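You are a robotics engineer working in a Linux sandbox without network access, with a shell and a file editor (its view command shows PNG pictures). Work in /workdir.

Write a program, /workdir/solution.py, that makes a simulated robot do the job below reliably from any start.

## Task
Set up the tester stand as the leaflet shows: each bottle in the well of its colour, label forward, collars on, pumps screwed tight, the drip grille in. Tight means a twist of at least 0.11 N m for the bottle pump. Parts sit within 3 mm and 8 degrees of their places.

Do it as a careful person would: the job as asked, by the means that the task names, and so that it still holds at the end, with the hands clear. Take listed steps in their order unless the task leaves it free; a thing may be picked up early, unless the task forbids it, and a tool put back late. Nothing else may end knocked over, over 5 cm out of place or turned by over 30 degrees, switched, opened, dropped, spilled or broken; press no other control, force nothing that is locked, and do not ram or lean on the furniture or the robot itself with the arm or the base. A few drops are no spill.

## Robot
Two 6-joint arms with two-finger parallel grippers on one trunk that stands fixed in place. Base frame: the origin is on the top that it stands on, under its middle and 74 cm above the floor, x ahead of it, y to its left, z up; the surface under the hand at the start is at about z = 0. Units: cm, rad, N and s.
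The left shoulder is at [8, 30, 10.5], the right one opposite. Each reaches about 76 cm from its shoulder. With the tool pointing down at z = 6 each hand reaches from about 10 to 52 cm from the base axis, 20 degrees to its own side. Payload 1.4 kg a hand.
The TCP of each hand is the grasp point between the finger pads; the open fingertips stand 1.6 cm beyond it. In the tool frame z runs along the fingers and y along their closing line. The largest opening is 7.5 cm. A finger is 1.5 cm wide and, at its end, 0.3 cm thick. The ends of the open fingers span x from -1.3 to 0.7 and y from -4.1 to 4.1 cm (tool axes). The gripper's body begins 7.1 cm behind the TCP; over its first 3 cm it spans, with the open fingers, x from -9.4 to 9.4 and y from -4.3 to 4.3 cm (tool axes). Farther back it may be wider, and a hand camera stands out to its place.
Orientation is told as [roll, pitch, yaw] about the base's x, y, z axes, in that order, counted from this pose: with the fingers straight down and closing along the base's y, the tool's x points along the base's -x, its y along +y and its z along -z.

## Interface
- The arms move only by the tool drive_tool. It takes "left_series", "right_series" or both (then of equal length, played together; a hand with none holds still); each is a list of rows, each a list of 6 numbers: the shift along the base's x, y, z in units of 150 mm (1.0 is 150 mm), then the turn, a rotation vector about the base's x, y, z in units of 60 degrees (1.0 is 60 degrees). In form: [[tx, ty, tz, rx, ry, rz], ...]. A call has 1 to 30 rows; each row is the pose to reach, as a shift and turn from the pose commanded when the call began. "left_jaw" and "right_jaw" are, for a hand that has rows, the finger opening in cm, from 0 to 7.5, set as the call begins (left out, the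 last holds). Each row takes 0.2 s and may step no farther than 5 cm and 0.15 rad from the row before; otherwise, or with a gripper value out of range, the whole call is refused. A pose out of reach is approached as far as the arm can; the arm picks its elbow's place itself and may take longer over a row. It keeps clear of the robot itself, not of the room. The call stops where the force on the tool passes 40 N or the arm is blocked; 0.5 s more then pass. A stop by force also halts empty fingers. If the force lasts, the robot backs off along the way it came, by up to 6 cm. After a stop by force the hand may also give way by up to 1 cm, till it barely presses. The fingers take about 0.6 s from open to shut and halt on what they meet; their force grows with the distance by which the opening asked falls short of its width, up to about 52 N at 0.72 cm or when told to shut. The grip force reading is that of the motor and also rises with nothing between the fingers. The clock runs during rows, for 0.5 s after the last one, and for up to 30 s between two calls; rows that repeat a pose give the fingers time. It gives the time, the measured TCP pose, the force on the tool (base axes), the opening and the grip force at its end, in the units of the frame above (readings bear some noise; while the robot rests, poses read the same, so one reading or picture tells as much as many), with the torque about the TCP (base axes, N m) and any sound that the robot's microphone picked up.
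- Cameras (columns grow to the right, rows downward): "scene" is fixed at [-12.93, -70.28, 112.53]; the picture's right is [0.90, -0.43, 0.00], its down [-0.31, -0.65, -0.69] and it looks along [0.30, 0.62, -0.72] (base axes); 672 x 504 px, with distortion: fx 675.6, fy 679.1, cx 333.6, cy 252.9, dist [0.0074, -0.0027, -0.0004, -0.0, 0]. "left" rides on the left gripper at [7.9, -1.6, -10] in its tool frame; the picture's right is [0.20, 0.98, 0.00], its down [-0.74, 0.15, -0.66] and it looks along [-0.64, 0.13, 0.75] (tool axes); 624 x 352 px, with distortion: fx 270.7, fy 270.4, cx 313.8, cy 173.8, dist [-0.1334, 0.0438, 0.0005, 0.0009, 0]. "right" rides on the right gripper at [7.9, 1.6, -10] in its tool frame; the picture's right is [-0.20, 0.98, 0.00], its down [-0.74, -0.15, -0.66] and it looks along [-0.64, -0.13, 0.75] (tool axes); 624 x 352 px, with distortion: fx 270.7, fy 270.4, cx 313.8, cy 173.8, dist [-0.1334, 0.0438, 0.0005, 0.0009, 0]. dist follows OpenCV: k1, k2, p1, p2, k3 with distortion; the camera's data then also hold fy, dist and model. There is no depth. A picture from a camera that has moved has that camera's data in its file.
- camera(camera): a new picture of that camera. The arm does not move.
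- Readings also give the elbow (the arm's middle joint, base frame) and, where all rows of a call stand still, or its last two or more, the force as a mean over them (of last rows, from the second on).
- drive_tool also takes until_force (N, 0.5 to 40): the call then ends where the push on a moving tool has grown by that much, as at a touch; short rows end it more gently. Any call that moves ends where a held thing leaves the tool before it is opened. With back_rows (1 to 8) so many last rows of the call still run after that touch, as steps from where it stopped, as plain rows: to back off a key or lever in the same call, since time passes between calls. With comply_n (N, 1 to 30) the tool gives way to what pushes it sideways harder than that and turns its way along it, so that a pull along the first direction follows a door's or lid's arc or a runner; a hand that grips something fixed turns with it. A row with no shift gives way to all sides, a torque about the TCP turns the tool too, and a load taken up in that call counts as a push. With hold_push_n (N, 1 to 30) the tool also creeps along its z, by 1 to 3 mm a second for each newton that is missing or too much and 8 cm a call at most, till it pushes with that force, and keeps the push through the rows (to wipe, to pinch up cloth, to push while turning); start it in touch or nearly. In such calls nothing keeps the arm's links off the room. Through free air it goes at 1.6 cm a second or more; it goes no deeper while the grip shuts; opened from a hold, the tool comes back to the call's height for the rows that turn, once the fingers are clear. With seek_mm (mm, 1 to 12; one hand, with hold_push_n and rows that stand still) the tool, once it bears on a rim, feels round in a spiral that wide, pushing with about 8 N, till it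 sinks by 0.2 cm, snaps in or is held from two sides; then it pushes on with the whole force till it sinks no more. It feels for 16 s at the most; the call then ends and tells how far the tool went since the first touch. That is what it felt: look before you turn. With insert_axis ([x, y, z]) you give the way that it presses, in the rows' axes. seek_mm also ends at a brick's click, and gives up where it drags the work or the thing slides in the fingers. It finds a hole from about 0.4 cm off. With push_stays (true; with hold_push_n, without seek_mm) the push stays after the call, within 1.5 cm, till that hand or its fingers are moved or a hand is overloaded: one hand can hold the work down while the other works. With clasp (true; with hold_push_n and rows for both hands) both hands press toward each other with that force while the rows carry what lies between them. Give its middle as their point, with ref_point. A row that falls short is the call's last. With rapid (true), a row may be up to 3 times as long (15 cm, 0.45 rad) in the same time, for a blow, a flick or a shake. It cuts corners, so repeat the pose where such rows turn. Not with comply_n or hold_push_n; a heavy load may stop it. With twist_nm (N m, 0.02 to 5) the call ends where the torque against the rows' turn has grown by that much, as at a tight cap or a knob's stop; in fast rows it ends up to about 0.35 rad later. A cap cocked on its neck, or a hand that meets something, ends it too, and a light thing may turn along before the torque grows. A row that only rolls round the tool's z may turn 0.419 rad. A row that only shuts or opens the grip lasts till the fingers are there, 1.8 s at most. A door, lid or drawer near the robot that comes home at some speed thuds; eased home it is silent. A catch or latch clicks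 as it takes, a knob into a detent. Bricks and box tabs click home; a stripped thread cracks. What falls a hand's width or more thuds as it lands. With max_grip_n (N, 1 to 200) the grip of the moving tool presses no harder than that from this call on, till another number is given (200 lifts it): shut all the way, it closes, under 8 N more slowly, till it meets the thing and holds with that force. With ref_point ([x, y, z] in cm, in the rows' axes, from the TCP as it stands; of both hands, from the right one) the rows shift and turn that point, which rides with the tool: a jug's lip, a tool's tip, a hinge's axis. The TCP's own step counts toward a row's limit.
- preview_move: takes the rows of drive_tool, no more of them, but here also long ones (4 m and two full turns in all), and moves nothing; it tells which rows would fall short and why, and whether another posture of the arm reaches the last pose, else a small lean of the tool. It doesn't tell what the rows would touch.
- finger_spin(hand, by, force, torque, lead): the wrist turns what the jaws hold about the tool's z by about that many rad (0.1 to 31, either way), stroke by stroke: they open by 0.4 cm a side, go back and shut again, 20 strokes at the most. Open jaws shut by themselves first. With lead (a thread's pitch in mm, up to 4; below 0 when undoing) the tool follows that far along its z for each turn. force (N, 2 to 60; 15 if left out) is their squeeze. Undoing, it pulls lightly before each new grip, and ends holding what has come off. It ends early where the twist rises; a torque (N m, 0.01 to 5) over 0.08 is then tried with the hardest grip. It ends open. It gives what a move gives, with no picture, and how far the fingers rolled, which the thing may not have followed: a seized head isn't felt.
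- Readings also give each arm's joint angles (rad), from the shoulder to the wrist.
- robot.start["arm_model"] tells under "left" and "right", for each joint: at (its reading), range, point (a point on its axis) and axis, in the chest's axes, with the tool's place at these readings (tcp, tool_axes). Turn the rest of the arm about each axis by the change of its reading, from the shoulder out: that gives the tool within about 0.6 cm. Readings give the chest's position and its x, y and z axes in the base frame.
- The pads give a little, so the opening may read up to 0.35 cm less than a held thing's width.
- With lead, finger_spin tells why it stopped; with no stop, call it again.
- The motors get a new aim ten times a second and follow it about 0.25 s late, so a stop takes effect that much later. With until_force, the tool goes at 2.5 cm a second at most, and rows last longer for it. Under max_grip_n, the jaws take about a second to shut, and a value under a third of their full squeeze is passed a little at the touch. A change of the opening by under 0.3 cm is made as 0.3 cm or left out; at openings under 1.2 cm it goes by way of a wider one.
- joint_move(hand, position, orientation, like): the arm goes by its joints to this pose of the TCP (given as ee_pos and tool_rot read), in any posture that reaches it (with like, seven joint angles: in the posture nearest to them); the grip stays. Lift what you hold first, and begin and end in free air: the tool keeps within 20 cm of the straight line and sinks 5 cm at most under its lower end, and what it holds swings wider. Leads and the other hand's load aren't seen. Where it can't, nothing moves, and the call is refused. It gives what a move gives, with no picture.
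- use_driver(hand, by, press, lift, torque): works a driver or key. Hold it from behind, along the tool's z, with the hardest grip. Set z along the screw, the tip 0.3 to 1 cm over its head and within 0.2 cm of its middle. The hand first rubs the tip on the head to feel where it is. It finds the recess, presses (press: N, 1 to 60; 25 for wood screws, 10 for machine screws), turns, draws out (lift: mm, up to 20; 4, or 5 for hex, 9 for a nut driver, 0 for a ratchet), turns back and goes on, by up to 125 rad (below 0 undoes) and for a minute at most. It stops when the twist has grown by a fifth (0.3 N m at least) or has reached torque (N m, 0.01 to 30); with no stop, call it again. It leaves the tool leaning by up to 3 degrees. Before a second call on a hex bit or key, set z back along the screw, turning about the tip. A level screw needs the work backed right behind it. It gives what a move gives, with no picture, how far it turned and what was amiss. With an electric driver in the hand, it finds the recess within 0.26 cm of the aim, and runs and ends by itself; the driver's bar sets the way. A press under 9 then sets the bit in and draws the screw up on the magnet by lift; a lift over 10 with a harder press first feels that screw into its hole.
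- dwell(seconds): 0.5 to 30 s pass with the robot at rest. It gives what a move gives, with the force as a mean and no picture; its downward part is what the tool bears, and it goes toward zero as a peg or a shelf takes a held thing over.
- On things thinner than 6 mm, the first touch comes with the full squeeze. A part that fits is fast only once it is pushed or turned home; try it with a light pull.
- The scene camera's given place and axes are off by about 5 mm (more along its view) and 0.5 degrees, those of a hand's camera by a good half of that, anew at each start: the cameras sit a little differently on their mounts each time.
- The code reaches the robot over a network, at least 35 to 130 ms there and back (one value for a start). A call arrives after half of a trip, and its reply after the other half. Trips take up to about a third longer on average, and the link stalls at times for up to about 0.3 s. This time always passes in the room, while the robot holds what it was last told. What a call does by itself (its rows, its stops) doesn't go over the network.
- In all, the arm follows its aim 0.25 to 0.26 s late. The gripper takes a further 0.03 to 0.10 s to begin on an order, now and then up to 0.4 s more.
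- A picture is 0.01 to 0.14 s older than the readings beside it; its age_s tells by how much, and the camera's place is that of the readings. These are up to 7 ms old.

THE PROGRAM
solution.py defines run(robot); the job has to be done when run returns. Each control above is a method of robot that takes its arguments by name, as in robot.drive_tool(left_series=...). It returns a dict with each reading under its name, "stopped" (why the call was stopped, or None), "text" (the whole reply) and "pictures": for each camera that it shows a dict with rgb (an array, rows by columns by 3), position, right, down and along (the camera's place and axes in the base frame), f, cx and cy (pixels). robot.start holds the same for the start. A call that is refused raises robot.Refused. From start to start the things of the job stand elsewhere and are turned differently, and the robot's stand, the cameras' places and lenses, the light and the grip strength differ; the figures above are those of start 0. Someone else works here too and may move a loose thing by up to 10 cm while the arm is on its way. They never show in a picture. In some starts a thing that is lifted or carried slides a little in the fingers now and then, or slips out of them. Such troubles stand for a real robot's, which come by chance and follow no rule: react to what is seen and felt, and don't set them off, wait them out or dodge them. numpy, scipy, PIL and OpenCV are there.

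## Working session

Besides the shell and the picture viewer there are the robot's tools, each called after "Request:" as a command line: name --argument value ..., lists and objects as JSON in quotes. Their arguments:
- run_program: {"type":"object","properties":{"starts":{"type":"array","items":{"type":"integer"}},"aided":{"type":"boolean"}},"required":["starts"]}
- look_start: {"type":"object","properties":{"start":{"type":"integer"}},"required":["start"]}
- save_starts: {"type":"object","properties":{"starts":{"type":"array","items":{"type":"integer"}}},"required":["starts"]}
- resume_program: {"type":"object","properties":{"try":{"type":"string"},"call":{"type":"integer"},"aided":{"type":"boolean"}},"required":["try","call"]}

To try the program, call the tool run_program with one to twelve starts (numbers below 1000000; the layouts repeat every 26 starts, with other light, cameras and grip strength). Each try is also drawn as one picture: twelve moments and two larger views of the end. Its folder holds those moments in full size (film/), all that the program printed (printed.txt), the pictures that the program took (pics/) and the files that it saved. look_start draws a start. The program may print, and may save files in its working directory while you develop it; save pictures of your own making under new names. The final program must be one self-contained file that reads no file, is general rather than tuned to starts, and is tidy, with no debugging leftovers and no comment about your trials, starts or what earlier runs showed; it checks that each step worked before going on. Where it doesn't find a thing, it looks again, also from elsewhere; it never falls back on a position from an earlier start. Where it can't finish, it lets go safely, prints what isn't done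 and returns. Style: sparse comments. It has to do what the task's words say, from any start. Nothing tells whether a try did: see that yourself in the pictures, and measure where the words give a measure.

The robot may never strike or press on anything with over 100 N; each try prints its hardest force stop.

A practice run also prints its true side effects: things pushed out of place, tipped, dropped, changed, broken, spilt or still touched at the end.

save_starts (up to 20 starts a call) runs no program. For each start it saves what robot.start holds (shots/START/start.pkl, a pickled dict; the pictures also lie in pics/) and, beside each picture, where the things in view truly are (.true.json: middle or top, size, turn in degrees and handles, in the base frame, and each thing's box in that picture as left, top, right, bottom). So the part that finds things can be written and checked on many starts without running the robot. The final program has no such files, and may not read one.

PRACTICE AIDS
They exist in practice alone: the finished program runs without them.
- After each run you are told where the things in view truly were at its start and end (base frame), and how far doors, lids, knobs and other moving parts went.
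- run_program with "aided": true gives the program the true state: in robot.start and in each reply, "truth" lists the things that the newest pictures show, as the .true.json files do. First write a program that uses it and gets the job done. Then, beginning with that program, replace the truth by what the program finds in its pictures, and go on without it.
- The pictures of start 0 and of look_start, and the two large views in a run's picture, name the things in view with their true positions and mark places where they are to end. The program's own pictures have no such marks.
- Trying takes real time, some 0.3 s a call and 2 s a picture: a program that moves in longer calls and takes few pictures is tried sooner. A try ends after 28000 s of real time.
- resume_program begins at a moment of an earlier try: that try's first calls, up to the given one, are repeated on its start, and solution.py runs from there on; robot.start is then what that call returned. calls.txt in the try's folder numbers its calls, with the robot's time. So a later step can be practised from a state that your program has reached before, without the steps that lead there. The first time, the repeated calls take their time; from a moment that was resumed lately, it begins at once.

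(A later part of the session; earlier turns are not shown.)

```bash
cd /workdir/dev; cat p2.py p3.py
```

```text
# ---------------------------------------------------------------- the things

Solid = namedtuple("Solid", "frame half radius")


def block(x, y, low, high, radius=0.0, at=np.eye(4)):
    """An upright box with half sizes x and y, its upright edges rounded."""
    return Solid(at @ pose((0, 0, (low + high) / 2)), np.array([x, y, (high - low) / 2]), radius)


def drum(radius, low, high, at=np.eye(4)):
    return block(radius, radius, low, high, radius, at)


def rim(x, y, radius, z, count=24):
    a = (np.arange(count) + 0.5) * 2 * PI / count
    way = np.c_[np.cos(a), np.sin(a)]
    return np.c_[np.sign(way) * (x - radius, y - radius) + radius * way, z + 0 * a]


def octagon(x, y, z, chamfer=0.46):
    return np.r_[grid([-x, x], [chamfer - y, y - chamfer], [z]), grid([chamfer - x, x - chamfer], [-y, y], [z])]


def corners(solid):
    (x, y, z), count = solid.half, 12 if solid.radius else 4
    return carry(solid.frame, np.r_[rim(x, y, solid.radius, -z, count), rim(x, y, solid.radius, z, count)])


# the heights over the seat at which a part meets an opening and at which it is surely in, and the play that it has there
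Gate = namedtuple("Gate", "entry inside play")
Grips = namedtuple("Grips", "tool width opening cost")


def leaning(turns, leans):
    """Tool axes that point down, lean toward the side away from the camera and are turned about the vertical."""
    return rot(np.outer(turns, EZ)) @ TOOL_DOWN @ rot(np.outer(leans, -EY))


def pinching(axes, x, tip):
    """Tool poses with the fingertips' pads over (x, 0) and their lowest corner at the height tip."""
    position = -axes @ (0.05, 0, 1.1) + np.outer(x, EX)
    position[:, 2] = tip - (axes[:, 2] @ np.transpose([(-0.45, 0, 1.55), (0.6, 0, 1.6), (-1.3, 0, 0.3)])).min(1)
    return pose(position, axes)


def with_openings(tool, width, cost):
    width = width + np.zeros(len(tool))
    return Grips(np.r_[tool, tool], np.r_[width, width], np.r_[width + 2.4, width + 1.1], np.r_[cost, cost + 1.5])


class Thing:
    """A part goes to its seat through GATES and is let go at the height RELEASE over it; the open hand stands BACK from it."""

    SOLIDS, GATES, MARGIN, RELEASE, BACK, SQUEEZE = (), (), 0.0, -0.3, 4.5, 45
    SPREAD, FINEST = (2.0, 2.0, 0.2, 0.012, 0.012, 0.4), 99

    def __init__(self, place, colour=None):
        self.pose, self.colour = place, colour
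        self.spread, self.merit, self.views = np.diag(np.square(self.SPREAD)), 0.0, []
        self.sure, self.seated, self.failures, self.label = False, False, 0, 0.0

    def __str__(self):
        return " ".join(filter(None, (self.colour, type(self).__name__.lower())))

    def solids(self, place=None):
        return [s._replace(frame=(self.pose if place is None else place) @ s.frame) for s in self.SOLIDS]

    def variants(self, place):
        """Other poses that look much the same."""
        return []

    def odds(self, place):
        """How natural it is for the thing to rest like that."""
        return 1.0

    def resting(self):
        """Its pose when it is put down on the origin."""
        return np.eye(4)

    @property
    def centre(self):
        return point(self.pose, self.SOLIDS[0].frame[:3, 3])

    @property
    def hover(self):
        return self.GATES[0].entry + 1.2

    @property
    def tilt(self):
        return angle_between(self.pose[:3, 2], EZ)

    @cached_property
    def skin(self):
        """Points all over the thing, in its own frame."""
        points = []
        for s in self.SOLIDS:
            if s.radius:
                levels = np.linspace(-s.half[2], s.half[2], 2 + int(s.half[2]))
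                local = np.concatenate([rim(*s.half[:2], s.radius, z, 8 if s.radius > 0.5 else 2) for z in levels])
            else:
                local = grid(*[np.linspace(-h, h, 2 + int(h / 1.2)) for h in s.half])
            points.append(carry(s.frame, local))
        return np.concatenate(points)


class Stand(Thing):
    """Its x runs along it to the right and its y to the back."""

    LENGTH, DEPTH, TOP = 16.4, 6.25, 3.2
    WELLS = grid((np.arange(4) - 1.5) * 8.2, [2.76], [0.8])
    TROUGH = np.array([0, -3.5, 2.6])
    TAGS = grid(WELLS[:, 0], [-0.375], [TOP + 0.04])
    SOLIDS = block(LENGTH, DEPTH, 0, TOP), block(LENGTH + 2.2, 1.4, 0, 0.5)
    colours = ("tag",) * 4

    def draw(self, edges):
        def free(points):
            return (points[:, 2] > self.TOP - 0.01) | ((np.abs(points[:, 1]) > 2) & (points[:, 1] > 0.01 - self.DEPTH))

        edges.outline(corners(self.SOLIDS[0]), "purple", 0.7, keep=free)
        for tag, paint in zip(self.TAGS, self.colours):
            edges.outline(tag + grid([-2.3, 2.3], [-0.445, 0.445], [0]), paint)


class Rack(Thing):
    BESIDE_STAND = flat(32.0, -1.45)
    SOLIDS, MARGIN = (block(7.1, 7.1, 0, 7.9), block(9.4, 1.4, 0, 0.5)), 0.2

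    def draw(self, edges):
        edges.outline(corners(self.SOLIDS[0]), "shade", 0.9)
        for hole in grid([-4.23, 4.23], [-4.23, 4.23], [0]):
            edges.outline(circle(0.68, 7.9, 12) + hole, "shade", 0.4, weight=1.5)


class Leaflet(Thing):
    FACE = pose((0, -9.65, 0), rot(-28 * DEG * EX))
    SOLIDS, MARGIN = (block(21, 2.5, 0, 30, at=FACE @ pose((0, 2.5, 0))), block(21, 9.65, 0, 0.3)), 0.7

    def draw(self, edges):
        edges.outline(carry(self.FACE, grid([-21, 21], [0], [0.2, 29.9])), "shine", 1.0)


class Wall(Thing):
    SOLIDS = (block(150, 20, 0, 100, at=pose((0, 20, 0))),)


class Bottle(Thing):
    """It stands on its origin, with the label toward -y."""

    SHOULDER, MOUTH, GATES, BACK = 9.0, 11.4, (Gate(2.4, 0.2, 0.3),), 6.5
    SOLIDS = block(2.3, 1.8, 0, SHOULDER, 0.55), drum(1.1, SHOULDER, MOUTH)
    BODY = np.r_[octagon(2.26, 1.75, 0), octagon(2.26, 1.75, 8.63), octagon(2.0, 1.5, SHOULDER - 0.03)]
    NECK = np.r_[circle(1.04, SHOULDER), circle(1.04, 10.2)]
    THREAD = np.r_[circle(1.08, 10.2), circle(1.08, 11.2), circle(0.93, MOUTH)]
    LABEL = grid([-1.7, 1.7], [-1.75], [2.52, 7.92])

    def draw(self, edges):
        paint, facing = "any " + self.colour, unit(edges.eye - np.outer([5, self.SHOULDER, self.MOUTH], EZ))

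        def plain(points):
            return ((points[:, 2] > 2.8) | (not self.seated)) & ((points[:, 2] < 8.9) | (abs(facing[1, 2] - 0.15) > 0.15))

        edges.outline(self.BODY, paint, 0.35, behind=[self.NECK, self.THREAD], keep=plain)
        edges.outline(self.THREAD, paint, 0.2, behind=[self.BODY, self.NECK])
        edges.outline(self.NECK, paint, 0.2, behind=[self.BODY, self.THREAD])
        if facing[0, 1] < -0.3:
            edges.outline(self.LABEL, paint, 0.5, hole=True, keep=plain)
        if facing[2, 2] > 0.3 and norm(edges.eye) < 60:
            edges.outline(circle(0.8, self.MOUTH), "shade", 0.25)

    def variants(self, place):
        return [place @ flat(0, 0, yaw) for yaw in np.arange(1, 10) * PI / 5]

    def odds(self, place):
        return 1.0 if place[2, 2] > 0.99 else 0.8

    def grips(self):
        turn, lean = grid(np.arange(4) * PI / 2, np.arange(-90, 91, 9) * DEG).T
        narrow = np.abs(np.sin(turn)) < 0.5
        body = with_openings(pose((0, 0, 6.5), leaning(turn, lean)), np.where(narrow, 3.6, 4.6),
                             2 * (lean - 0.35) ** 2 + 0.4 * narrow)
        turn, lean = grid(np.arange(18) * PI / 9, np.array([66, 80]) * DEG).T
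        axes = leaning(turn, lean)
        neck = with_openings(pose(10.4 * EZ - axes @ (0.05, 0, 0.7), axes), 2.2, 4 + 0 * turn)
        return Grips(*map(np.concatenate, zip(body, neck)))


class Collar(Thing):
    SOLIDS, GATES, RELEASE = (drum(1.8, 0, 1),), (Gate(2.4, 1.55, 0.2),), 0.25
    SPREAD = (1.5, 1.5, 0.2, 0.02, 0.02, 0.01)
    OUTSIDE, BORE = np.r_[circle(1.79, 0, 32), circle(1.79, 1, 32)], (circle(1.2, 0, 32), circle(1.2, 1, 32))

    def draw(self, edges):
        edges.outline(self.OUTSIDE, "yellow", 0.25)
        for ring, other in (self.BORE, self.BORE[::-1]):
            edges.outline(ring, "yellow", 0.25, inside=[other], hole=True)

    def grips(self):
        turn, lean = grid(np.arange(24) * PI / 12, np.arange(-30, 41, 10) * DEG).T
        return with_openings(pinching(leaning(turn, lean), 0 * turn, 0.1), 3.5, 3.5 * lean ** 2)


class Grille(Thing):
    TOP, SLOTS, GATES = 1.4, np.arange(-13.0, 14), (Gate(0.6, -0.3, 0.22),)
    SPREAD, FINEST = (0.3, 0.3, 0.3, 0.012, 0.012, 0.03), 2
    SOLIDS = (block(14, 1.8, 0, TOP),)

    def draw(self, edges):
        edges.rectangles(grid(self.SLOTS, [0], [self.TOP]), 0.21, 1.5, "shade")

    def grips(self):
        turn, lean, x = grid([0, PI], np.arange(-32, 33, 8) * DEG, [-4, -2, 0, 2, 4]).T
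        return with_openings(pinching(leaning(turn, lean), x, 0.65), 3.6, 10 * lean ** 2 + 0.25 * x ** 2)


class Pump(Thing):
    """Its origin is under the cap, with the head toward +z and the spout toward +x."""

    TIP, REST, GATES = -7.1, 10.5, (Gate(8.0, 4.8, 0.6), Gate(0.9, -0.2, 0.22))
    THREAD, wound, tight = 728 * DEG, 0.0, False
    SPREAD = (1.2, 1.2, 0.6, 0.14, 0.14, 0.14)
    SOLIDS = (drum(1.52, 0, 1.85), drum(1.35, 1.85, 4.25), block(0.95, 0.36, 3.35, 4.1, at=pose((2, 0, 0))),
              drum(0.42, -1.6, 0), drum(0.22, TIP, -1.6))
    CAP = np.r_[circle(1.54, 0), circle(1.54, 1.85)]
    HEAD = np.r_[circle(1.35, 2.45), circle(1.35, 3.9), circle(1.05, 4.25)]
    SPOUT = grid([1.2, 2.95], [-0.36, 0.36], [3.35, 4.1])
    HOUSING = np.r_[circle(0.42, 0, 12), circle(0.42, -1.2, 12), circle(0.22, -1.8, 12)]
    TUBE = np.r_[circle(0.22, -2, 12), circle(0.22, TIP + 0.4, 12), circle(0.15, TIP, 12)]

    def draw(self, edges):
        edges.outline(self.CAP, "black", 0.25, behind=[self.HEAD, self.HOUSING, self.SPOUT])
        edges.outline(self.HEAD, "black", 0.25, behind=[self.CAP, self.SPOUT])
        edges.outline(self.SPOUT, "black", 0.2, behind=[self.HEAD, self.CAP])
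        if not self.seated:
            paint = "white" if self.tilt > 0.9 else "grey"
            edges.outline(self.TUBE, paint, 0.3, behind=[self.CAP, self.HEAD, self.HOUSING])
            edges.outline(self.HOUSING, paint, 0.2, behind=[self.CAP, self.HEAD, self.TUBE])
            if unit(edges.eye)[2] < -0.25 and norm(edges.eye) < 25:
                edges.outline(circle(1.2, 0), "shade", 0.25, behind=[self.HOUSING])

    def variants(self, place):
        return [place @ flat(0, 0, roll) for roll in np.arange(1, 7) * 2 * PI / 7]

    def odds(self, place):
        return 0.82 + 0.18 * math.exp(-0.5 * ((place[2, 3] - 1.65) / 0.5) ** 2 - 0.5 * ((place[2, 2] + 0.06) / 0.12) ** 2)

    def resting(self):
        roll = math.atan2(self.pose[2, 1], self.pose[2, 0]) if self.tilt > 0.5 else PI / 2
        axes = rot(-93 * DEG * EY) @ rot(-math.copysign(min(abs(roll), 1.75), roll) * EZ)
        return pose(1.55 * EZ + axes @ (0, 0, 1.4) * (1, 1, 0), axes)

    def grips(self):
        level = math.atan2(self.pose[2, 1], self.pose[2, 0])
        rolls = np.arange(-2, 3) * 10 * DEG if self.tilt > 0.5 else np.arange(-4, 5) * 20 * DEG
        side, roll, lean = grid([0, PI], rolls, np.array([-90, -78, -66, -55, 46, 55, 64, 73, 82, 91, 102]) * DEG).T
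        axes = leaning(level + side + roll, lean)
        tool = pose(0.95 * EZ - axes @ (0.05, 0, 0.75), axes)
        grips = with_openings(tool, 3.04, 14 * roll ** 2 * (self.tilt > 0.5) + 1.0 * (lean < 0) + 0.5 * (np.abs(lean) - 1.2) ** 2)
        gaps = self.spout_gaps(grips.tool, grips.width)
        grips = grips._replace(cost=grips.cost + 5 * np.maximum(0.6 - gaps, 0))
        return Grips(*(column[gaps > 0.33] for column in grips))

    def spout_gaps(self, tools, width):
        """How far the spout is from the fingers' way when they close to that width; tools are in the pump's frame."""
        x, y, z = carry(inv(tools), grid(np.linspace(1.3, 2.95, 8), [-0.36, 0.36], [3.35, 4.1])).T
        return np.max([width / 2 + 0.25 - np.abs(y), x - 0.8, z - 1.6, 0.78 * (0.81 * z - 1.56 - x)], 0).min(0)


# ---------------------------------------------------------------- the robot's shape

FINGER = np.array([(0.46, 0, 1.6), (0.745, 0.19, 1.35), (0.79, 0.656, -1.41), (0.86, 1.92, -4.6),
                   (-0.47, -0.04, 1.25), (-1.56, -0.05, 0.0), (-3.99, 0.06, -3.0)])
# along a finger: z, its far and near edges in x, its thickness, and the number of balls across it
FINGER_CUTS = ((1.45, -0.5, 0.65, 0.3, 3), (0.8, -1.0, 0.75, 0.36, 3), (0.0, -1.6, 0.8, 0.48, 4),
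               (-0.9, -2.3, 0.8, 0.62, 4), (-1.9, -3.1, 0.8, 0.9, 4), (-3.1, -4.1, 0.85, 1.35, 4),
               (-4.5, -5.2, 0.9, 1.9, 4), (-6.0, -7.5, 0.9, 2.4, 4))
LINK_BALLS = {1: [(0, 0, z, 4.2) for z in (8, 14, 20)],
              2: [(3, 0, 3, 6.5)] + [(x, 0, 6, 3.6) for x in (10, 15, 20, 24)],
              3: [(0, 0, 0, 4.5), (7.4, 0, 7, 4), (7.4, 0, 3, 3.6)],
              5: [(0, 0, 0, 3.4), (4, 0, 0, 3.4)]}


def draw_fingers(edges, width):
    for side in (-1, 1):
        ends = (FINGER + (0, width / 2, 0)) * (1, side, 1)
        for i, j in ((0, 1), (1, 2), (2, 3), (4, 5), (5, 6)):
            z = (ends[i, 2] + ends[j, 2]) / 2
            inner = (-0.3, side * (width / 2 + 0.15), z - 0.5) if i < 4 else (0.7, side * (width / 2 + 0.2), z)
            edges.line(ends[i], ends[j], np.array(inner), "dark", 0.15 if i in (0, 1, 4) else 0.3)


def finger_clouds(width):
    tip = [(0.5, 0, 1.65), (0.8, 0.25, 1.45), (-0.4, 0, 1.5), (-0.4, 0.25, 1.45),
           (0.8, 0, -1.4), (0.8, 0.7, -1.4), (-2.7, 0, -1.4), (-2.7, 0.7, -1.4)]
    root = tip[4:] + [(0.9, 0, -7), (0.9, 2.5, -5.6), (0.9, 2.5, -7), (-7.2, 0, -7), (-7.2, 2.5, -7)]
    return [(np.array(piece) + (0, width / 2, 0)) * (1, side, 1) for piece in (tip, root) for side in (-1, 1)]


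def finger_balls(width):
    """Balls (x, y, z, radius) that fill the fingers, in the tool's frame."""
    return np.array([(x, side * (width + thick) / 2, z, thick / 2) for side in (-1, 1)
                     for z, far, near, thick, count in FINGER_CUTS
                     for x in np.linspace(far + thick / 2, near - thick / 2, count)])


def gripper_balls(hand, width):
    balls = [(x, y, -8.4, 1.7) for x in (-7.9, -5.4, -3, -0.6) for y in (-2.9, 0, 2.9)]
    aside = -1.7 if hand == "left" else 1.7
    balls += [(x, aside * x / 8.6, -11.8, 1.2) for x in (1, 3.5, 6)] + [(8.6, aside, -10.9, 2.0)]
    return np.r_[finger_balls(width), balls]


def moved_balls(frames, balls):
    balls = np.asarray(balls, float)
    centres = carry(frames, balls[:, :3])
    return np.concatenate([centres, np.broadcast_to(balls[:, 3:], centres.shape[:-1] + (1,))], -1)


def arm_balls(hand, q, at_tool):
    frames = links(hand, q)
    return np.concatenate([moved_balls(frames[k], balls) for k, balls in (*LINK_BALLS.items(), (6, at_tool))], -2)


# ---------------------------------------------------------------- calibration

class Calibration:
    """The cameras' true mounts, the joints' true zeros and the stand's place, from pictures of stand and fingers."""

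    PARTS = {"left": 0, "right": 12, "scene": 24, "stand": 30}
    MOUNT = [0.17, 0.19, 0.45, 0.005, 0.005, 0.005]
    ZEROS = [0.015, 0.015, 0.025, 0.035, 0.035, 0.07]
    SPREAD = np.array((MOUNT + ZEROS) * 2 + [0.5, 0.5, 1.0, 0.009, 0.009, 0.009, 20, 20, 1])
    PLAY = np.array([0.0025, 0.001, 0.0015, 0.002, 0.004, 0.002])
    FLOOR = np.diag(np.array([0.04, 0.04, 0.04, 0.001, 0.001, 0.001]) ** 2)

    def __init__(self, given):
        self.given, self.sightings, self.origin = given, [], np.eye(4)
        self.x, self.covariance = np.zeros(33), np.diag(self.SPREAD ** 2)
        self.anchors = np.zeros(33), np.diag(self.SPREAD ** -2)

    def mount(self, camera, x=None):
        k = self.PARTS[camera]
        return nudged(self.given[camera], (self.x if x is None else x)[k:k + 6])

    def zeros(self, hand, x=None):
        k = self.PARTS[hand] + 6
        return (self.x if x is None else x)[k:k + 6]

    def stand(self, x=None):
        return self.origin @ flat(*(self.x if x is None else x)[30:])

    def camera(self, camera, q, x=None):
        if camera == "scene":
            return self.mount(camera, x) + np.zeros(np.shape(q)[:-1] + (4, 4))
        return forward(camera, q + self.zeros(camera, x)) @ self.mount(camera, x)

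    def apparent(self, camera, q, assumed, x=None):
        """Where the stand seems to be in a picture whose camera is assumed at that pose."""
        return assumed @ inv(self.camera(camera, q, x)) @ self.stand(x)

    def slopes(self, camera, q, assumed):
        here, k = self.apparent(camera, q, assumed), self.PARTS[camera]
        out = np.zeros(here.shape[:-2] + (6, 33))
        for i in [*range(k, k + (6 if camera == "scene" else 12)), 30, 31, 32]:
            out[..., i] = displacement(here, self.apparent(camera, q, assumed, self.x + 1e-4 * np.eye(33)[i])) / 1e-4
        return here, out

    def noise(self, camera, slopes):
        if camera == "scene":
            return 4 * self.FLOOR
        joints = slopes[:, self.PARTS[camera] + 6:][:, :6] * self.PLAY
        return joints @ joints.T + self.FLOOR

    def see_fingers(self, hand, pictures):
        """Finds the camera's mount from pictures of the open, empty fingers."""
        k, given = self.PARTS[hand], self.given[hand]
        places = [picture.pose for picture in pictures]
        masks = [picture.hidden for picture in pictures]
        for picture in pictures:
            picture.pose, picture.hidden = given, np.zeros_like(picture.hidden)
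        slopes = np.array([displacement(np.eye(4), given @ inv(nudged(given, 1e-4 * e))) / 1e-4 for e in np.eye(6)]).T
        spread = slopes @ np.diag(self.SPREAD[k:k + 6] ** 2) @ slopes.T
        fit = Fit(lambda edges: draw_fingers(edges, pictures[0].width), np.eye(4), pictures, spread, (16, 10, 6, 3, 2, 2))
        for picture, place, mask in zip(pictures, places, masks):
            picture.pose, picture.hidden = place, mask
        if fit.quality > 0.35:
            information = slopes.T @ fit.information @ slopes / max(1.0, fit.support / 80)
            self.anchors[0][k:k + 6] = step_between(given, inv(fit.pose) @ given)
            self.anchors[1][k:k + 6, k:k + 6] = information + np.diag(self.SPREAD[k:k + 6] ** -2)
            self.solve()
        return fit.quality > 0.35

    def see_stand(self, picture, draw, covers=None):
        """Fits the stand in a picture, learns from it and sets the picture's pose to match."""
        camera, q = picture.camera, picture.q
        picture.pose = self.camera(camera, q)
        start, slopes = self.slopes(camera, q, picture.pose)
        noise = self.noise(camera, slopes)
        spread = slopes @ self.covariance @ slopes.T + 4 * noise
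        root = np.linalg.cholesky(spread)
        marks = Stand.TAGS
        uv = picture.project(carry(start, marks))
        if not picture.shows(uv).any():
            return False
        doubt = math.sqrt(sum(np.mean(norm(picture.project(carry(displaced(start, d), marks)) - uv)[picture.shows(uv)] ** 2)
                              for d in root.T))
        reaches = [r for r in (26, 16, 10, 6) if r < 3.5 * doubt] + [4, 3, 2, 2]
        best, random = None, np.random.default_rng(0)
        for attempt in range(6 if doubt > 4 else 1):
            guess = displaced(start, root @ random.normal(size=6) * (attempt > 0))
            fit = Fit(draw, guess, [picture], spread, reaches, start, covers)
            best = fit if best is None or fit.support > best.support else best
            if best.quality > 0.7:
                break
        if best.support < (50 if doubt > 6 else 20) or best.quality < (0.5 if doubt > 6 else 0.35) or best.strain > 5:
            return False
        blur = np.linalg.inv(best.information + 1e-3 * np.linalg.inv(spread))
        measured = displaced(start, (spread + blur) @ np.linalg.solve(spread, displacement(start, best.pose)))
        self.sightings.append((camera, q, picture.pose, measured, np.linalg.inv(blur + noise)))
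        self.solve()
        picture.pose = self.stand() @ inv(best.pose) @ picture.pose
        return True

    def solve(self):
        for _ in range(2):
            centre, stiffness = self.anchors
            stiffness, pull = stiffness.copy(), stiffness @ (self.x - centre)
            for camera in ("left", "right", "scene"):
                own = [s[1:] for s in self.sightings if s[0] == camera][-1 if camera == "scene" else -60:]
                if own:
                    q, assumed, measured, weight = map(np.array, zip(*own))
                    here, slopes = self.slopes(camera, q, assumed)
                    miss = displacement(measured, here)
                    if len(own) > 4:
                        weight = weight / (1 + np.einsum("ni,nij,nj->n", miss, weight, miss) / 25)[:, None, None]
                    stiffness += np.einsum("nia,nij,njb->ab", slopes, weight, slopes, optimize=True)
                    pull += np.einsum("nia,nij,nj->a", slopes, weight, miss)
            self.covariance = np.linalg.inv(stiffness)
            self.x = self.x - self.covariance @ pull
```

```bash
cd /workdir/dev; cat p4.py p5.py
```

```text
# ---------------------------------------------------------------- keeping clear

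FAR = 4.0
MAST = np.array([(0, 0, 2, 6.0)] + [(-0.25 * z, 0, z, 4.0) for z in range(6, 60, 5)])


def distance_to(solid, points):
    d = np.abs((points - solid.frame[:3, 3]) @ solid.frame[:3, :3]) - solid.half
    x, y = d[..., 0] + solid.radius, d[..., 1] + solid.radius
    side = np.hypot(np.maximum(x, 0), np.maximum(y, 0)) + np.minimum(np.maximum(x, y), 0) - solid.radius
    return np.hypot(np.maximum(side, 0), np.maximum(d[..., 2], 0)) + np.minimum(np.maximum(side, d[..., 2]), 0)


class Room:
    """What one arm has to keep clear of: things, and the balls of the mast and the other arm."""

    def __init__(self, hand, things, balls, ground=0.0):
        self.hand, self.balls, self.ground = hand, balls, ground
        self.solids = [(solid, thing.MARGIN) for thing in things for solid in thing.solids()]

    def gaps(self, balls):
        """For each set of balls, the least distance to anything but the table, up to FAR."""
        shape, balls = balls.shape[:-1], balls.reshape(-1, 4)
        gaps = np.full(len(balls), FAR)
        low, high = (balls[:, :3] - balls[:, 3:] - FAR).T.copy(), (balls[:, :3] + balls[:, 3:] + FAR).T.copy()

        def near(centre, size):
            a, b = centre - size, centre + size
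            k = np.flatnonzero((low[2] < b[2]) & (low[1] < b[1]) & (high[1] > a[1]))
            return k[(low[0, k] < b[0]) & (high[0, k] > a[0])]

        for solid, margin in self.solids:
            k = near(solid.frame[:3, 3], np.abs(solid.frame[:3, :3]) @ solid.half)
            if len(k):
                gaps[k] = np.minimum(gaps[k], distance_to(solid, balls[k, :3]) - balls[k, 3] - margin)
        for group in self.balls:
            a, b = (group[:, :3] - group[:, 3:]).min(0), (group[:, :3] + group[:, 3:]).max(0)
            k = near((a + b) / 2, (b - a) / 2)
            if len(k):
                gaps[k] = np.minimum(gaps[k], (cdist(balls[k, :3], group[:, :3]) - group[:, 3]).min(1) - balls[k, 3])
        return gaps.reshape(shape).min(-1)

    def clearance(self, q, at_tool, table=0.0):
        """The arm's least distance to the room and to itself; the table counts as that much farther unless it is hit."""
        if not len(q):
            return np.zeros(0)
        balls = arm_balls(self.hand, q, at_tool)
        own = sum(map(len, LINK_BALLS.values()))
        hand = balls[:, own:]
        column = np.hypot(norm(hand[..., :2] - BASES[self.hand][:2]), np.maximum(hand[..., 2] - 12, 0)) - 6.5 - hand[..., 3]
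        folded = norm(hand[:, ::3, None, :3] - balls[:, None, :8, :3]) - hand[:, ::3, None, 3] - balls[:, None, :8, 3]
        tip = forward(self.hand, q)[:, None, :3, 3]
        balls[..., 3] += 0.04 * np.clip(norm(balls[..., :3] - tip) - 3, 0, 25)
        floor = (balls[:, own - 5:, 2] - balls[:, own - 5:, 3]).min(1) - self.ground
        return np.min([self.gaps(balls), floor + table * (floor > -0.05), column.min(1), folded.min((1, 2)) + 0.5], 0)


def travel(a, b):
    """Roughly how many rows it takes from one posture to another."""
    return norm((b - a) * (11, 10, 9, 7, 7, 6))


def route(room, start, goal, at_tool, pool, upright=None):
    """Postures that lead clear of the room from start to goal, high up where that is no long way round."""
    hand = room.hand
    ends = room.clearance(np.array([start, goal]), at_tool, 0.5)

    def between(a, b):
        return a + (b - a) * np.linspace(0, 1, 3 + int(2.2 * travel(a, b)))[:, None]

    def passable(q):
        tools = forward(hand, q)
        grown = [gap - 0.25 + 0.12 * travel(end, q) for gap, end in zip(ends, (start, goal))]
        good = room.clearance(q, at_tool, 0.5) >= np.minimum(2.2, np.minimum(*grown))
        return good if upright is None else good & (tools[:, 2, :3] @ upright[0] > math.cos(upright[1]))

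    raised = [end + (0, -lift, bend, pitch, 0, 0) for end in (start, goal)
              for lift, bend, pitch in ((0.12, 0, 0.1), (0.25, 0, 0.1), (0.3, -0.15, 0.1), (0.45, 0.1, 0.1), (0.5, -0.2, 0.2))]
    raised += [(a + b) / 2 for a, b in zip(raised[:5], raised[5:])]
    nearest = pool[np.argsort(travel(start, pool) + travel(goal, pool))]
    for count in (6, 60, 160):
        nodes = np.r_[raised, nearest[:3 * count:3]]
        nodes = nodes[slack(nodes) > 0.1]
        nodes = np.r_[[start, goal], nodes[passable(nodes)] if len(nodes) else nodes]
        heights = [carry(forward(hand, nodes[:, None] * share + nodes * (1 - share)), at_tool[::9, :3])[..., 2].min(-1)
                   for share in (0.17, 0.5, 0.83)]
        cost = travel(nodes[:, None], nodes) * (1 + 0.15 * np.clip(13 - np.array(heights), 0, 13).mean(0)) + 3
        known = set()
        for _ in range(40 + count):
            before = dijkstra(cost, indices=0, return_predecessors=True)[1]
            if before[1] < 0:
                break
            way = [1]
            while way[0]:
                way.insert(0, before[way[0]])
            for a, b in zip(way, way[1:]):
                if (a, b) not in known and not passable(between(nodes[a], nodes[b])).all():
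                    cost[a, b] = cost[b, a] = np.inf
                    break
                known.add((a, b))
            else:
                return nodes[way[1:]]
    return None


# ---------------------------------------------------------------- driving an arm

class Trouble(Exception):
    """A step did not work; it is looked at and tried anew."""


class Arm:
    """Joint angles are true ones unless they are called readings; the aim is what the motors are reckoned to be told."""

    def __init__(self, robot, hand, calibration):
        self.robot, self.hand, self.calibration = robot, hand, calibration
        self.read(robot.start)
        self.aim, self.lost, self.sharp = self.reading.copy(), True, 1.0
        self.load, self.grip, self.seized, self.error, self.parked = None, np.eye(4), np.eye(4), np.eye(4), False

    def read(self, reply):
        self.reply, hand = reply, self.hand
        self.shown = pose(reply[hand + "_ee_pos"], Rotation.from_euler("xyz", reply[hand + "_tool_rot"]).as_matrix() @ TOOL_DOWN)
        self.reading = inverse(hand, self.shown)[0]
        joints = joints_read(hand, reply[hand + "_joint angles"])
        if np.abs(self.reading - joints).max() > 0.02:
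            self.reading = joints
        self.width = reply[hand + "_gripper_width"]

    @property
    def zeros(self):
        return self.calibration.zeros(self.hand)

    @property
    def q(self):
        return self.reading + self.zeros

    @property
    def tool(self):
        return self.error @ forward(self.hand, self.q)

    def solve(self, tools):
        return inverse(self.hand, tools, self.zeros)

    def balls(self, width=None):
        balls = gripper_balls(self.hand, self.width if width is None else width)
        if self.load is None:
            return balls
        return np.r_[balls, np.c_[carry(self.grip, self.load.skin), np.zeros(len(self.load.skin))]]

    def friction(self, q):
        """How far each joint stays behind its aim; the shoulder's share grows with the weight that it bears."""
        frames = links(self.hand, q)
        lever = sum(share * norm(frames[k][..., :2, 3] - BASES[self.hand][:2]) for k, share in ((2, 0.18), (3, 0.36), (5, 0.36), (6, 0.1)))
        out = np.tile([0.0055, 0, 0.014, 0.0125, 0.0145, 0.012], (len(q), 1))
        out[:, 1] = 0.0008 * np.maximum(lever - 4, 6)
        return out

    def send(self, aims, jaw=None, **options):
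        aims = list(np.clip(aims, LOWER + 0.003, UPPER - 0.003))
        chain, k = [self.aim] + aims, 0
        while k < len(chain) - 1:
            step = displacement(*forward(self.hand, chain[k:k + 2]))
            if norm(step[:3]) > 4.9 or norm(step[3:]) > 0.147:
                chain.insert(k + 1, (chain[k] + chain[k + 1]) / 2)
            else:
                k += 1
        if jaw is not None:
            options[self.hand + "_jaw"] = float(np.clip(jaw, 0, 7.5))
        for part in np.array_split(chain[1:], (len(chain) + 28) // 30):
            rows = displacement(forward(self.hand, self.aim), forward(self.hand, part)) / np.repeat([15, PI / 3], 3)
            self.read(self.robot.drive_tool(**{self.hand + "_series": rows.tolist()}, **options))
            self.aim = part[-1]
            if self.reply["stopped"]:
                self.aim, self.lost = self.reading.copy(), True
                return self.reply["stopped"]
        return None

    def lead(self, path):
        """The aims for a path of postures: past each by what the joints' friction takes."""
        path = np.array(path) - self.zeros
        senses, sense = [], np.zeros(6)
        for step in np.diff(np.r_[[self.reading], path], axis=0):
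            sense = np.where(np.abs(step) > 0.0012 / min(len(path), 4), np.sign(step), sense)
            senses.append(sense)
        return path + self.friction(path) * np.array(senses), sense

    def follow(self, path, free=True, **options):
        """Drives through postures, one a row; in free air, where it ends tells what the aim truly is."""
        aims, sense = self.lead(path)
        stopped = self.send(np.r_[aims, aims[-1:]], **options)
        if stopped:
            raise Trouble(f"the {self.hand} arm was stopped: {stopped}")
        if free:
            lag, friction = self.aim - self.reading, self.friction(self.reading[None])[0]
            short = np.where(sense != 0, lag - friction * sense, lag - np.clip(lag, -friction, friction))
            self.aim = self.aim - short * np.where(self.lost | (np.abs(short) > 0.011), 0.9, 0.45)
            self.lost = False

    def glide(self, postures, pace=1.0, **options):
        path = [self.q]
        for q in postures:
            tools = forward(self.hand, path[-1] + (q - path[-1]) * np.linspace(0, 1, 9)[:, None])
            steps = displacement(tools[:-1], tools[1:])
            rows = 8 * max(norm(steps[:, :3]).max() / 4.6, norm(steps[:, 3:]).max() / 0.138)
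            rows = max(rows, np.abs(q - path[-1]).max() / 0.2) / pace
            path += list(np.linspace(path[-1], q, 2 + int(rows))[1:]) + [q]
        self.follow(path[1:-1], **options)

    def line(self, tool, speed=8.0, **options):
        """Drives straight to a pose of the tool, at that many cm a second."""
        step = displacement(self.tool, tool)
        rows = 1 + int(5 * max(norm(step[:3]), 20 * norm(step[3:])) / speed)
        path, margin = self.solve(inv(self.error) @ blend(self.tool, tool, np.arange(1, rows + 1) / rows))
        if margin.min() < -0.03:
            raise Trouble(f"the {self.hand} arm can't reach so far")
        self.follow(path, **options)

    def miss(self, tool, marks, weights=(1, 1, 0.4)):
        """How far the worst of some points of the tool is from where that pose has it."""
        return norm((carry(self.tool, marks) - carry(tool, marks)) * weights).max()

    def settle(self, tool, within, marks=np.outer([-3, 1], EZ), weights=(1, 1, 0.4)):
        for _ in range(4):
            if self.miss(tool, marks, weights) < within:
                break
            self.line(tool)

    def jaws(self, width, force=200):
        if self.send([self.aim], width, max_grip_n=force):
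            raise Trouble(f"the {self.hand} fingers were stopped")

    def let_go(self, width):
        self.jaws(width)
        self.aim, self.lost, self.load = self.reading.copy(), True, None


# ---------------------------------------------------------------- spotting things in a picture

AREA = np.array([(-35, -95), (90, 95)])


def fit_thing(thing, picture, starts, spread, reach, covers=None, prior=None):
    """The best fit from several starts; reach is how far off, in cm, the nearest start may be."""
    def fit(start, pixels):
        return Fit(thing.draw, start, [picture], spread, pixels, start if prior is None else prior, covers)

    def merit(fit):
        return fit.support * math.sqrt(fit.quality) * thing.odds(fit.pose) - 0.5 * fit.strain ** 2

    first = float(np.clip(round(reach * picture.scale(starts[0][:3, 3])), 2, min(24, thing.FINEST)))
    rough = [r for r in (first, round(first / 2), round(first / 4)) if r > 3] + [min(first, 3)]
    best = max((fit(start, rough) for start in starts), key=merit)
    if prior is None and best.quality > 0.25:
        best = max([best] + [fit(other, rough[-3:]) for other in thing.variants(best.pose)], key=merit)
    best = fit(best.pose, (2, 2))
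    if isinstance(thing, Grille):
        best.pose = best.pose @ pose((count_slots(picture, best.pose, covers) or 0) * EX)
    return best


def blobs(picture, paint, free, z, areas):
    """Patches of a paint whose size would be within areas (square cm) at the height z: their middle pixels."""
    mask = ((picture.mask(paint) > 0.5) & free).astype(np.uint8)
    found = []
    for contour in cv2.findContours(cv2.morphologyEx(mask, cv2.MORPH_CLOSE, np.ones((3, 3))), cv2.RETR_EXTERNAL, cv2.CHAIN_APPROX_SIMPLE)[0]:
        moments = cv2.moments(cv2.convexHull(contour))
        if moments["m00"] >= 6:
            uv = np.array([moments["m10"], moments["m01"]]) / moments["m00"]
            area = moments["m00"] / picture.scale(picture.on_level(uv, z)[0]) ** 2
            if areas[0] < area < areas[1]:
                found.append((area, uv))
    return [uv for _, uv in sorted(found, key=lambda item: -item[0])]


def guess_stands(picture):
    """The stand's likeliest places, by its purple top and its row of tags."""
    xs, ys, offsets = np.arange(-5, 80, 0.5), np.arange(-70, 70, 0.5), np.arange(-19, 19.1, 0.5)
    uv = picture.project(grid(xs, ys, [Stand.TOP])).reshape(len(xs), len(ys), 2)
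    purple, tags = sample(picture.mask("purple"), uv), sample(picture.mask("tag"), uv)
    top = np.where(picture.shows(uv), np.maximum(purple, tags) - 0.4, 0).astype(np.float32)
    found = []
    for yaw in np.arange(-177, 0, 3) * DEG:
        x, y = (grid(offsets, offsets) @ rot(EZ * yaw)[:2, :2]).T.reshape(2, len(offsets), -1)
        inside = (np.abs(x) < Stand.LENGTH) & (np.abs(y) < Stand.DEPTH)
        tag = inside & (np.abs(x % 8.2 - 4.1) < 2.3) & (np.abs(y - Stand.TAGS[0, 1]) < 0.5)
        score = cv2.filter2D(top, -1, 1.0 * inside) + cv2.filter2D(tags, -1, 6.0 * tag - 0.7 * inside)
        i, j = np.unravel_index(score.argmax(), score.shape)
        found.append((score[i, j], flat(xs[i], ys[j], yaw)))
    return [place for _, place in sorted(found, key=lambda item: -item[0])[:3]]


def guess_bottles(picture, free, colour, floors):
    """Patches of the colour, each as a bottle that stands and as one that lies or leans."""
    turn, slope, level = grid(np.arange(24) * PI / 12, np.array([-15, 0, 15, 35, 55]) * DEG, [0, Stand.TOP]).T
    axes = rot(np.outer(turn, EZ)) @ rot(np.outer(PI / 2 - slope, EX))
    inner = np.r_[grid([-1.6, 1.6], [-1.2, 1.2], [0.4, 2, 5, 8.3]), grid([0], [0], [9.5, 10.2, 11, 11])]
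    paint = cv2.morphologyEx(picture.mask("any " + colour), cv2.MORPH_CLOSE, np.ones((5, 5)))
    for uv in blobs(picture, colour, free, 5.5, (4, 90)):
        yield [flat(*picture.on_level(uv, z)[0, :2], yaw) for z in (5, 3, 7.5) for yaw in np.arange(3) * PI / 3], Bottle.SPREAD
        middles = picture.on_level(np.tile(uv, (len(turn), 1)), 2 + 4 * np.abs(np.sin(slope)) + level)
        places = pose(middles, axes) @ pose(-4.8 * EZ)
        scores = sample(paint, picture.project(carry(places, inner))).mean(1) - 0.15 * np.abs(slope) - 0.02 * level
        yield [places[k] @ flat(0, 0, yaw) for k in np.argsort(-scores)[:7] for yaw in (0, PI / 2)], (2, 2, 1.2, 0.2, 0.2, 0.2)


def guess_collars(picture, free, colour, floors):
    for uv in blobs(picture, "yellow", free, 0.5, (0.6, 30)):
        yield [pose(spot + shift - 0.6 * EZ) for spot in floors(picture, uv, 0.6)
               for shift in np.r_[[0 * EX], circle(1.3, 0, 4)]], Collar.SPREAD


def pump_attitudes(turns, slopes, rolls):
    """A pump's axes when its tube points that way and rises by slope, its spout rolled from straight down."""
    turn, slope, roll = grid(turns, slopes, rolls).T
    return rot(np.outer(turn, EZ)) @ rot(np.outer(-PI / 2 - slope, EY)) @ rot(np.outer(roll + PI, EZ))


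def from_above(picture, step, z):
    """A grid over the table, and its pixels."""
    xs, ys = (np.arange(*ends, step) for ends in AREA.T)
    return xs, ys, picture.project(grid(xs, ys, [z])).reshape(len(xs), len(ys), 2)


def guess_pumps(picture, free, colour, floors):
    """Black lumps of a pump head's size, each with the attitudes that best explain a white tube."""
    xs, ys, uv = from_above(picture, 0.4, 1.6)
    black = sample(cv2.morphologyEx(picture.mask("black"), cv2.MORPH_CLOSE, np.ones((3, 3))) * free, uv)
    lumps = cv2.GaussianBlur(black, (0, 0), 2.4) - 0.9 * cv2.GaussianBlur(black, (0, 0), 7)
    i, j = np.nonzero((lumps >= cv2.dilate(lumps, np.ones((7, 7)))) & (lumps > 0.2))
    slopes = np.array([3.5, -22, -10, 18, 33]) * DEG
    axes = pump_attitudes(np.arange(72) * 5 * DEG, slopes, [0])
    level, tube = np.arange(len(axes)) % len(slopes) == 0, np.outer(np.linspace(2.6, 8.8, 12), -EZ)
    white = cv2.dilate(picture.mask("white"), np.ones((3, 3))) * free
    for k in np.argsort(-lumps[i, j])[:14]:
        starts = []
        for middle in floors(picture, uv[i[k], j[k]], 1.6):
            across = axes_from(middle - picture.pose[:3, 3], EX + 0.3 * EY)
            middles = middle + np.r_[[0 * EX], circle(0.5, 0, 6), circle(1, 0, 8)] @ across.T
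            scores = sample(white, picture.project(carry(pose(middles[:, None], axes), tube))).mean(-1)
            scores -= 0.12 * norm(middles - middle)[:, None]
            if scores.max() > 0.2 or lumps[i[k], j[k]] > 0.4:
                best = [np.unravel_index((scores - 9 * skip).argmax(), scores.shape) for skip in (~level, level)]
                starts += [pose(middles[m], axes[n]) @ flat(0, 0, roll, -2.0) for m, n in best for roll in (-1.35, 1.35)]
        if starts:
            yield starts, Pump.SPREAD


def slot_contrast(picture, places, slots, rows):
    """For each place, slot and group of rows, how much darker the slot is than the bars beside it; nan out of view."""
    uv = picture.project(carry(places, grid(np.r_[slots - 0.5, slots[-1] + 0.5, slots], np.ravel(rows), [Grille.TOP])))
    shade = np.where(picture.shows(uv), sample(picture.mask("shade"), uv), np.nan)
    bars, gaps = np.split(shade.reshape(len(places), -1, *np.shape(rows)).mean(3), [len(slots) + 1], 1)
    return gaps - np.maximum(bars[:, 1:], bars[:, :-1])


def best_run(gains, reach):
    """The row of gains, and the shift along it, at which a grille's slots gain most."""
    sums = np.lib.stride_tricks.sliding_window_view(np.nan_to_num(gains), len(Grille.SLOTS), axis=1).sum(2)
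    row, shift = np.unravel_index((sums - 0.003 * np.abs(np.arange(-reach, reach + 1))).argmax(), sums.shape)
    return row, shift - reach


def count_slots(picture, place, covers):
    """How many slots farther on the grille truly lies, or None where neither of its ends is plain to see."""
    slots = np.arange(-36.0, 37)
    contrast = slot_contrast(picture, place[None], slots, [np.linspace(-1, 1, 7)])[0, :, 0]
    contrast[covers.block(picture.pose[:3, 3], carry(place, grid(slots, [0], [Grille.TOP])))] = np.nan
    shares = np.clip(contrast / ndimage.maximum_filter1d(np.maximum(np.nan_to_num(contrast), 0.08), 5), 0, 1)
    shift = best_run(np.minimum(shares[None, 3:-3], 0.7) - 0.35, 20)[1]
    for side in (-1, 1):
        last = 36 + shift + 13 * side
        inner, outer = contrast[last - side * np.arange(3)].min(), contrast[last + side * np.arange(1, 3)].max()
        pitch = norm(np.diff(picture.project(carry(place, grid(slots[last] + (-0.5, 0.5), [0], [Grille.TOP]))), axis=0))
        if inner > 0.13 and outer < 0.25 * inner and pitch > 3.8:
            return shift
    return None


def align_grille(picture, place, sideways=0.3, turn=0.025, lengthwise=0):
    """The place near a guess at which a grille's slots match the picture best."""
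    phases, slots = np.arange(-0.4, 0.5, 0.2), np.arange(-13.0 - lengthwise, 14 + lengthwise)

    def best(steps, rows):
        places = place @ pose(steps[:, :3] + Grille.TOP * EZ, rot(steps[:, 3:])) @ pose(-Grille.TOP * EZ)
        gains = np.sqrt(np.clip(slot_contrast(picture, places, slots, rows), 0, 0.5)).mean(2) - 0.2
        k, shift = best_run(gains - 0.004 * norm(steps * (1, 1, 1, 15, 15, 15))[:, None], lengthwise)
        return places[k] @ pose(shift * EX)

    def in_plane(side, angle):
        return grid(phases, np.arange(-side, side + 0.01, 0.15 + 0.15 * (side > 0.5)), [0], [0], [0], np.linspace(-angle, angle, 7))

    place = best(in_plane(sideways, turn), [[-1.3], [0], [1.3]])
    toward = unit(point(inv(place), picture.pose[:3, 3]) * (0, 1, 1) - Grille.TOP * EZ)
    along, nearer, pitch = grid(phases, np.arange(-1.2, 1.21, 0.15), np.arange(-0.056, 0.06, 0.007)).T
    place = best(np.c_[np.outer(along, EX) + np.outer(nearer, toward), np.outer(pitch, np.cross(EX, toward))], [[-0.5, 0.5]])
    return best(in_plane(0.3, 0.025), [[-1.3], [0], [1.3]])


def guess_grilles(picture, free, colour, floors):
    """Stretches of table that are striped at the pitch of a grille's slots."""
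    xs, ys, uv = from_above(picture, 0.25, Grille.TOP)
    shade, valid = sample(picture.mask("shade"), uv), sample(free.astype(np.float32), uv) > 0.99
    ripple = np.clip(shade - cv2.GaussianBlur(shade, (0, 0), 2), -0.12, 0.12) * cv2.erode(valid.astype(np.uint8), np.ones((5, 5)))
    offsets, turns = grid(*[np.arange(-11.5, 12) / 4] * 2), np.arange(36) * PI / 36
    waves = np.exp(2j * PI * offsets @ [np.cos(turns), np.sin(turns)]) * (norm(offsets) < 3)[:, None]
    windows = np.lib.stride_tricks.sliding_window_view(ripple, (24, 24))[::6, ::6]
    i, j = np.nonzero(valid[12::6, 12::6][:windows.shape[0], :windows.shape[1]])
    strength, taken = np.abs(windows[i, j].reshape(-1, 576) @ waves.astype(np.complex64)), []
    for k in np.argsort(-strength.max(1))[:30] if len(i) else ():
        spot = np.array([xs[6 * i[k] + 12], ys[6 * j[k] + 12]])
        if strength[k].max() > 2.5 and len(taken) < 2 and all(norm(spot - other) > 14 for other in taken):
            taken.append(spot)
            yield [align_grille(picture, flat(*spot, turns[strength[k].argmax()]), 1.8, 0.1, 15)], Grille.SPREAD


GUESSES = {Bottle: guess_bottles, Collar: guess_collars, Pump: guess_pumps, Grille: guess_grilles}


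def label_evidence(picture, bottle, covers):
    """Above 0 where the picture shows the label on the side where it should be, below 0 on the other side."""
    evidence = 0.0
    for side in (-1, 1):
        marks = carry(bottle.pose, grid(np.linspace(-1.3, 1.3, 5), [1.8 * side], np.linspace(4.2, 7.7, 6)))
        facing = side * bottle.pose[:3, 1] @ unit(picture.pose[:3, 3] - marks.mean(0))
        uv = picture.project(marks)
        top = picture.project(carry(bottle.pose, grid([-1.4, 0, 1.4], [1.6 * side], [8.7])))
        seen = picture.shows(uv) & ~covers.block(picture.pose[:3, 3], marks)
        if facing > 0.2 and seen.mean() > 0.6 and picture.shows(top).any():
            hue = (PAINTS[bottle.colour][0]) * DEG
            angle, saturation = picture.chroma
            tint = (saturation * np.cos(angle * DEG - hue)).astype(np.float32)
            share = np.median(sample(tint, uv[seen])) / max(sample(tint, top[picture.shows(top)]).max(), 0.1)
            evidence += side * np.clip(share - 0.42, -0.3, 0.3) * min(facing, 0.6) * min(picture.scale(marks[0]), 12)
    return evidence
```

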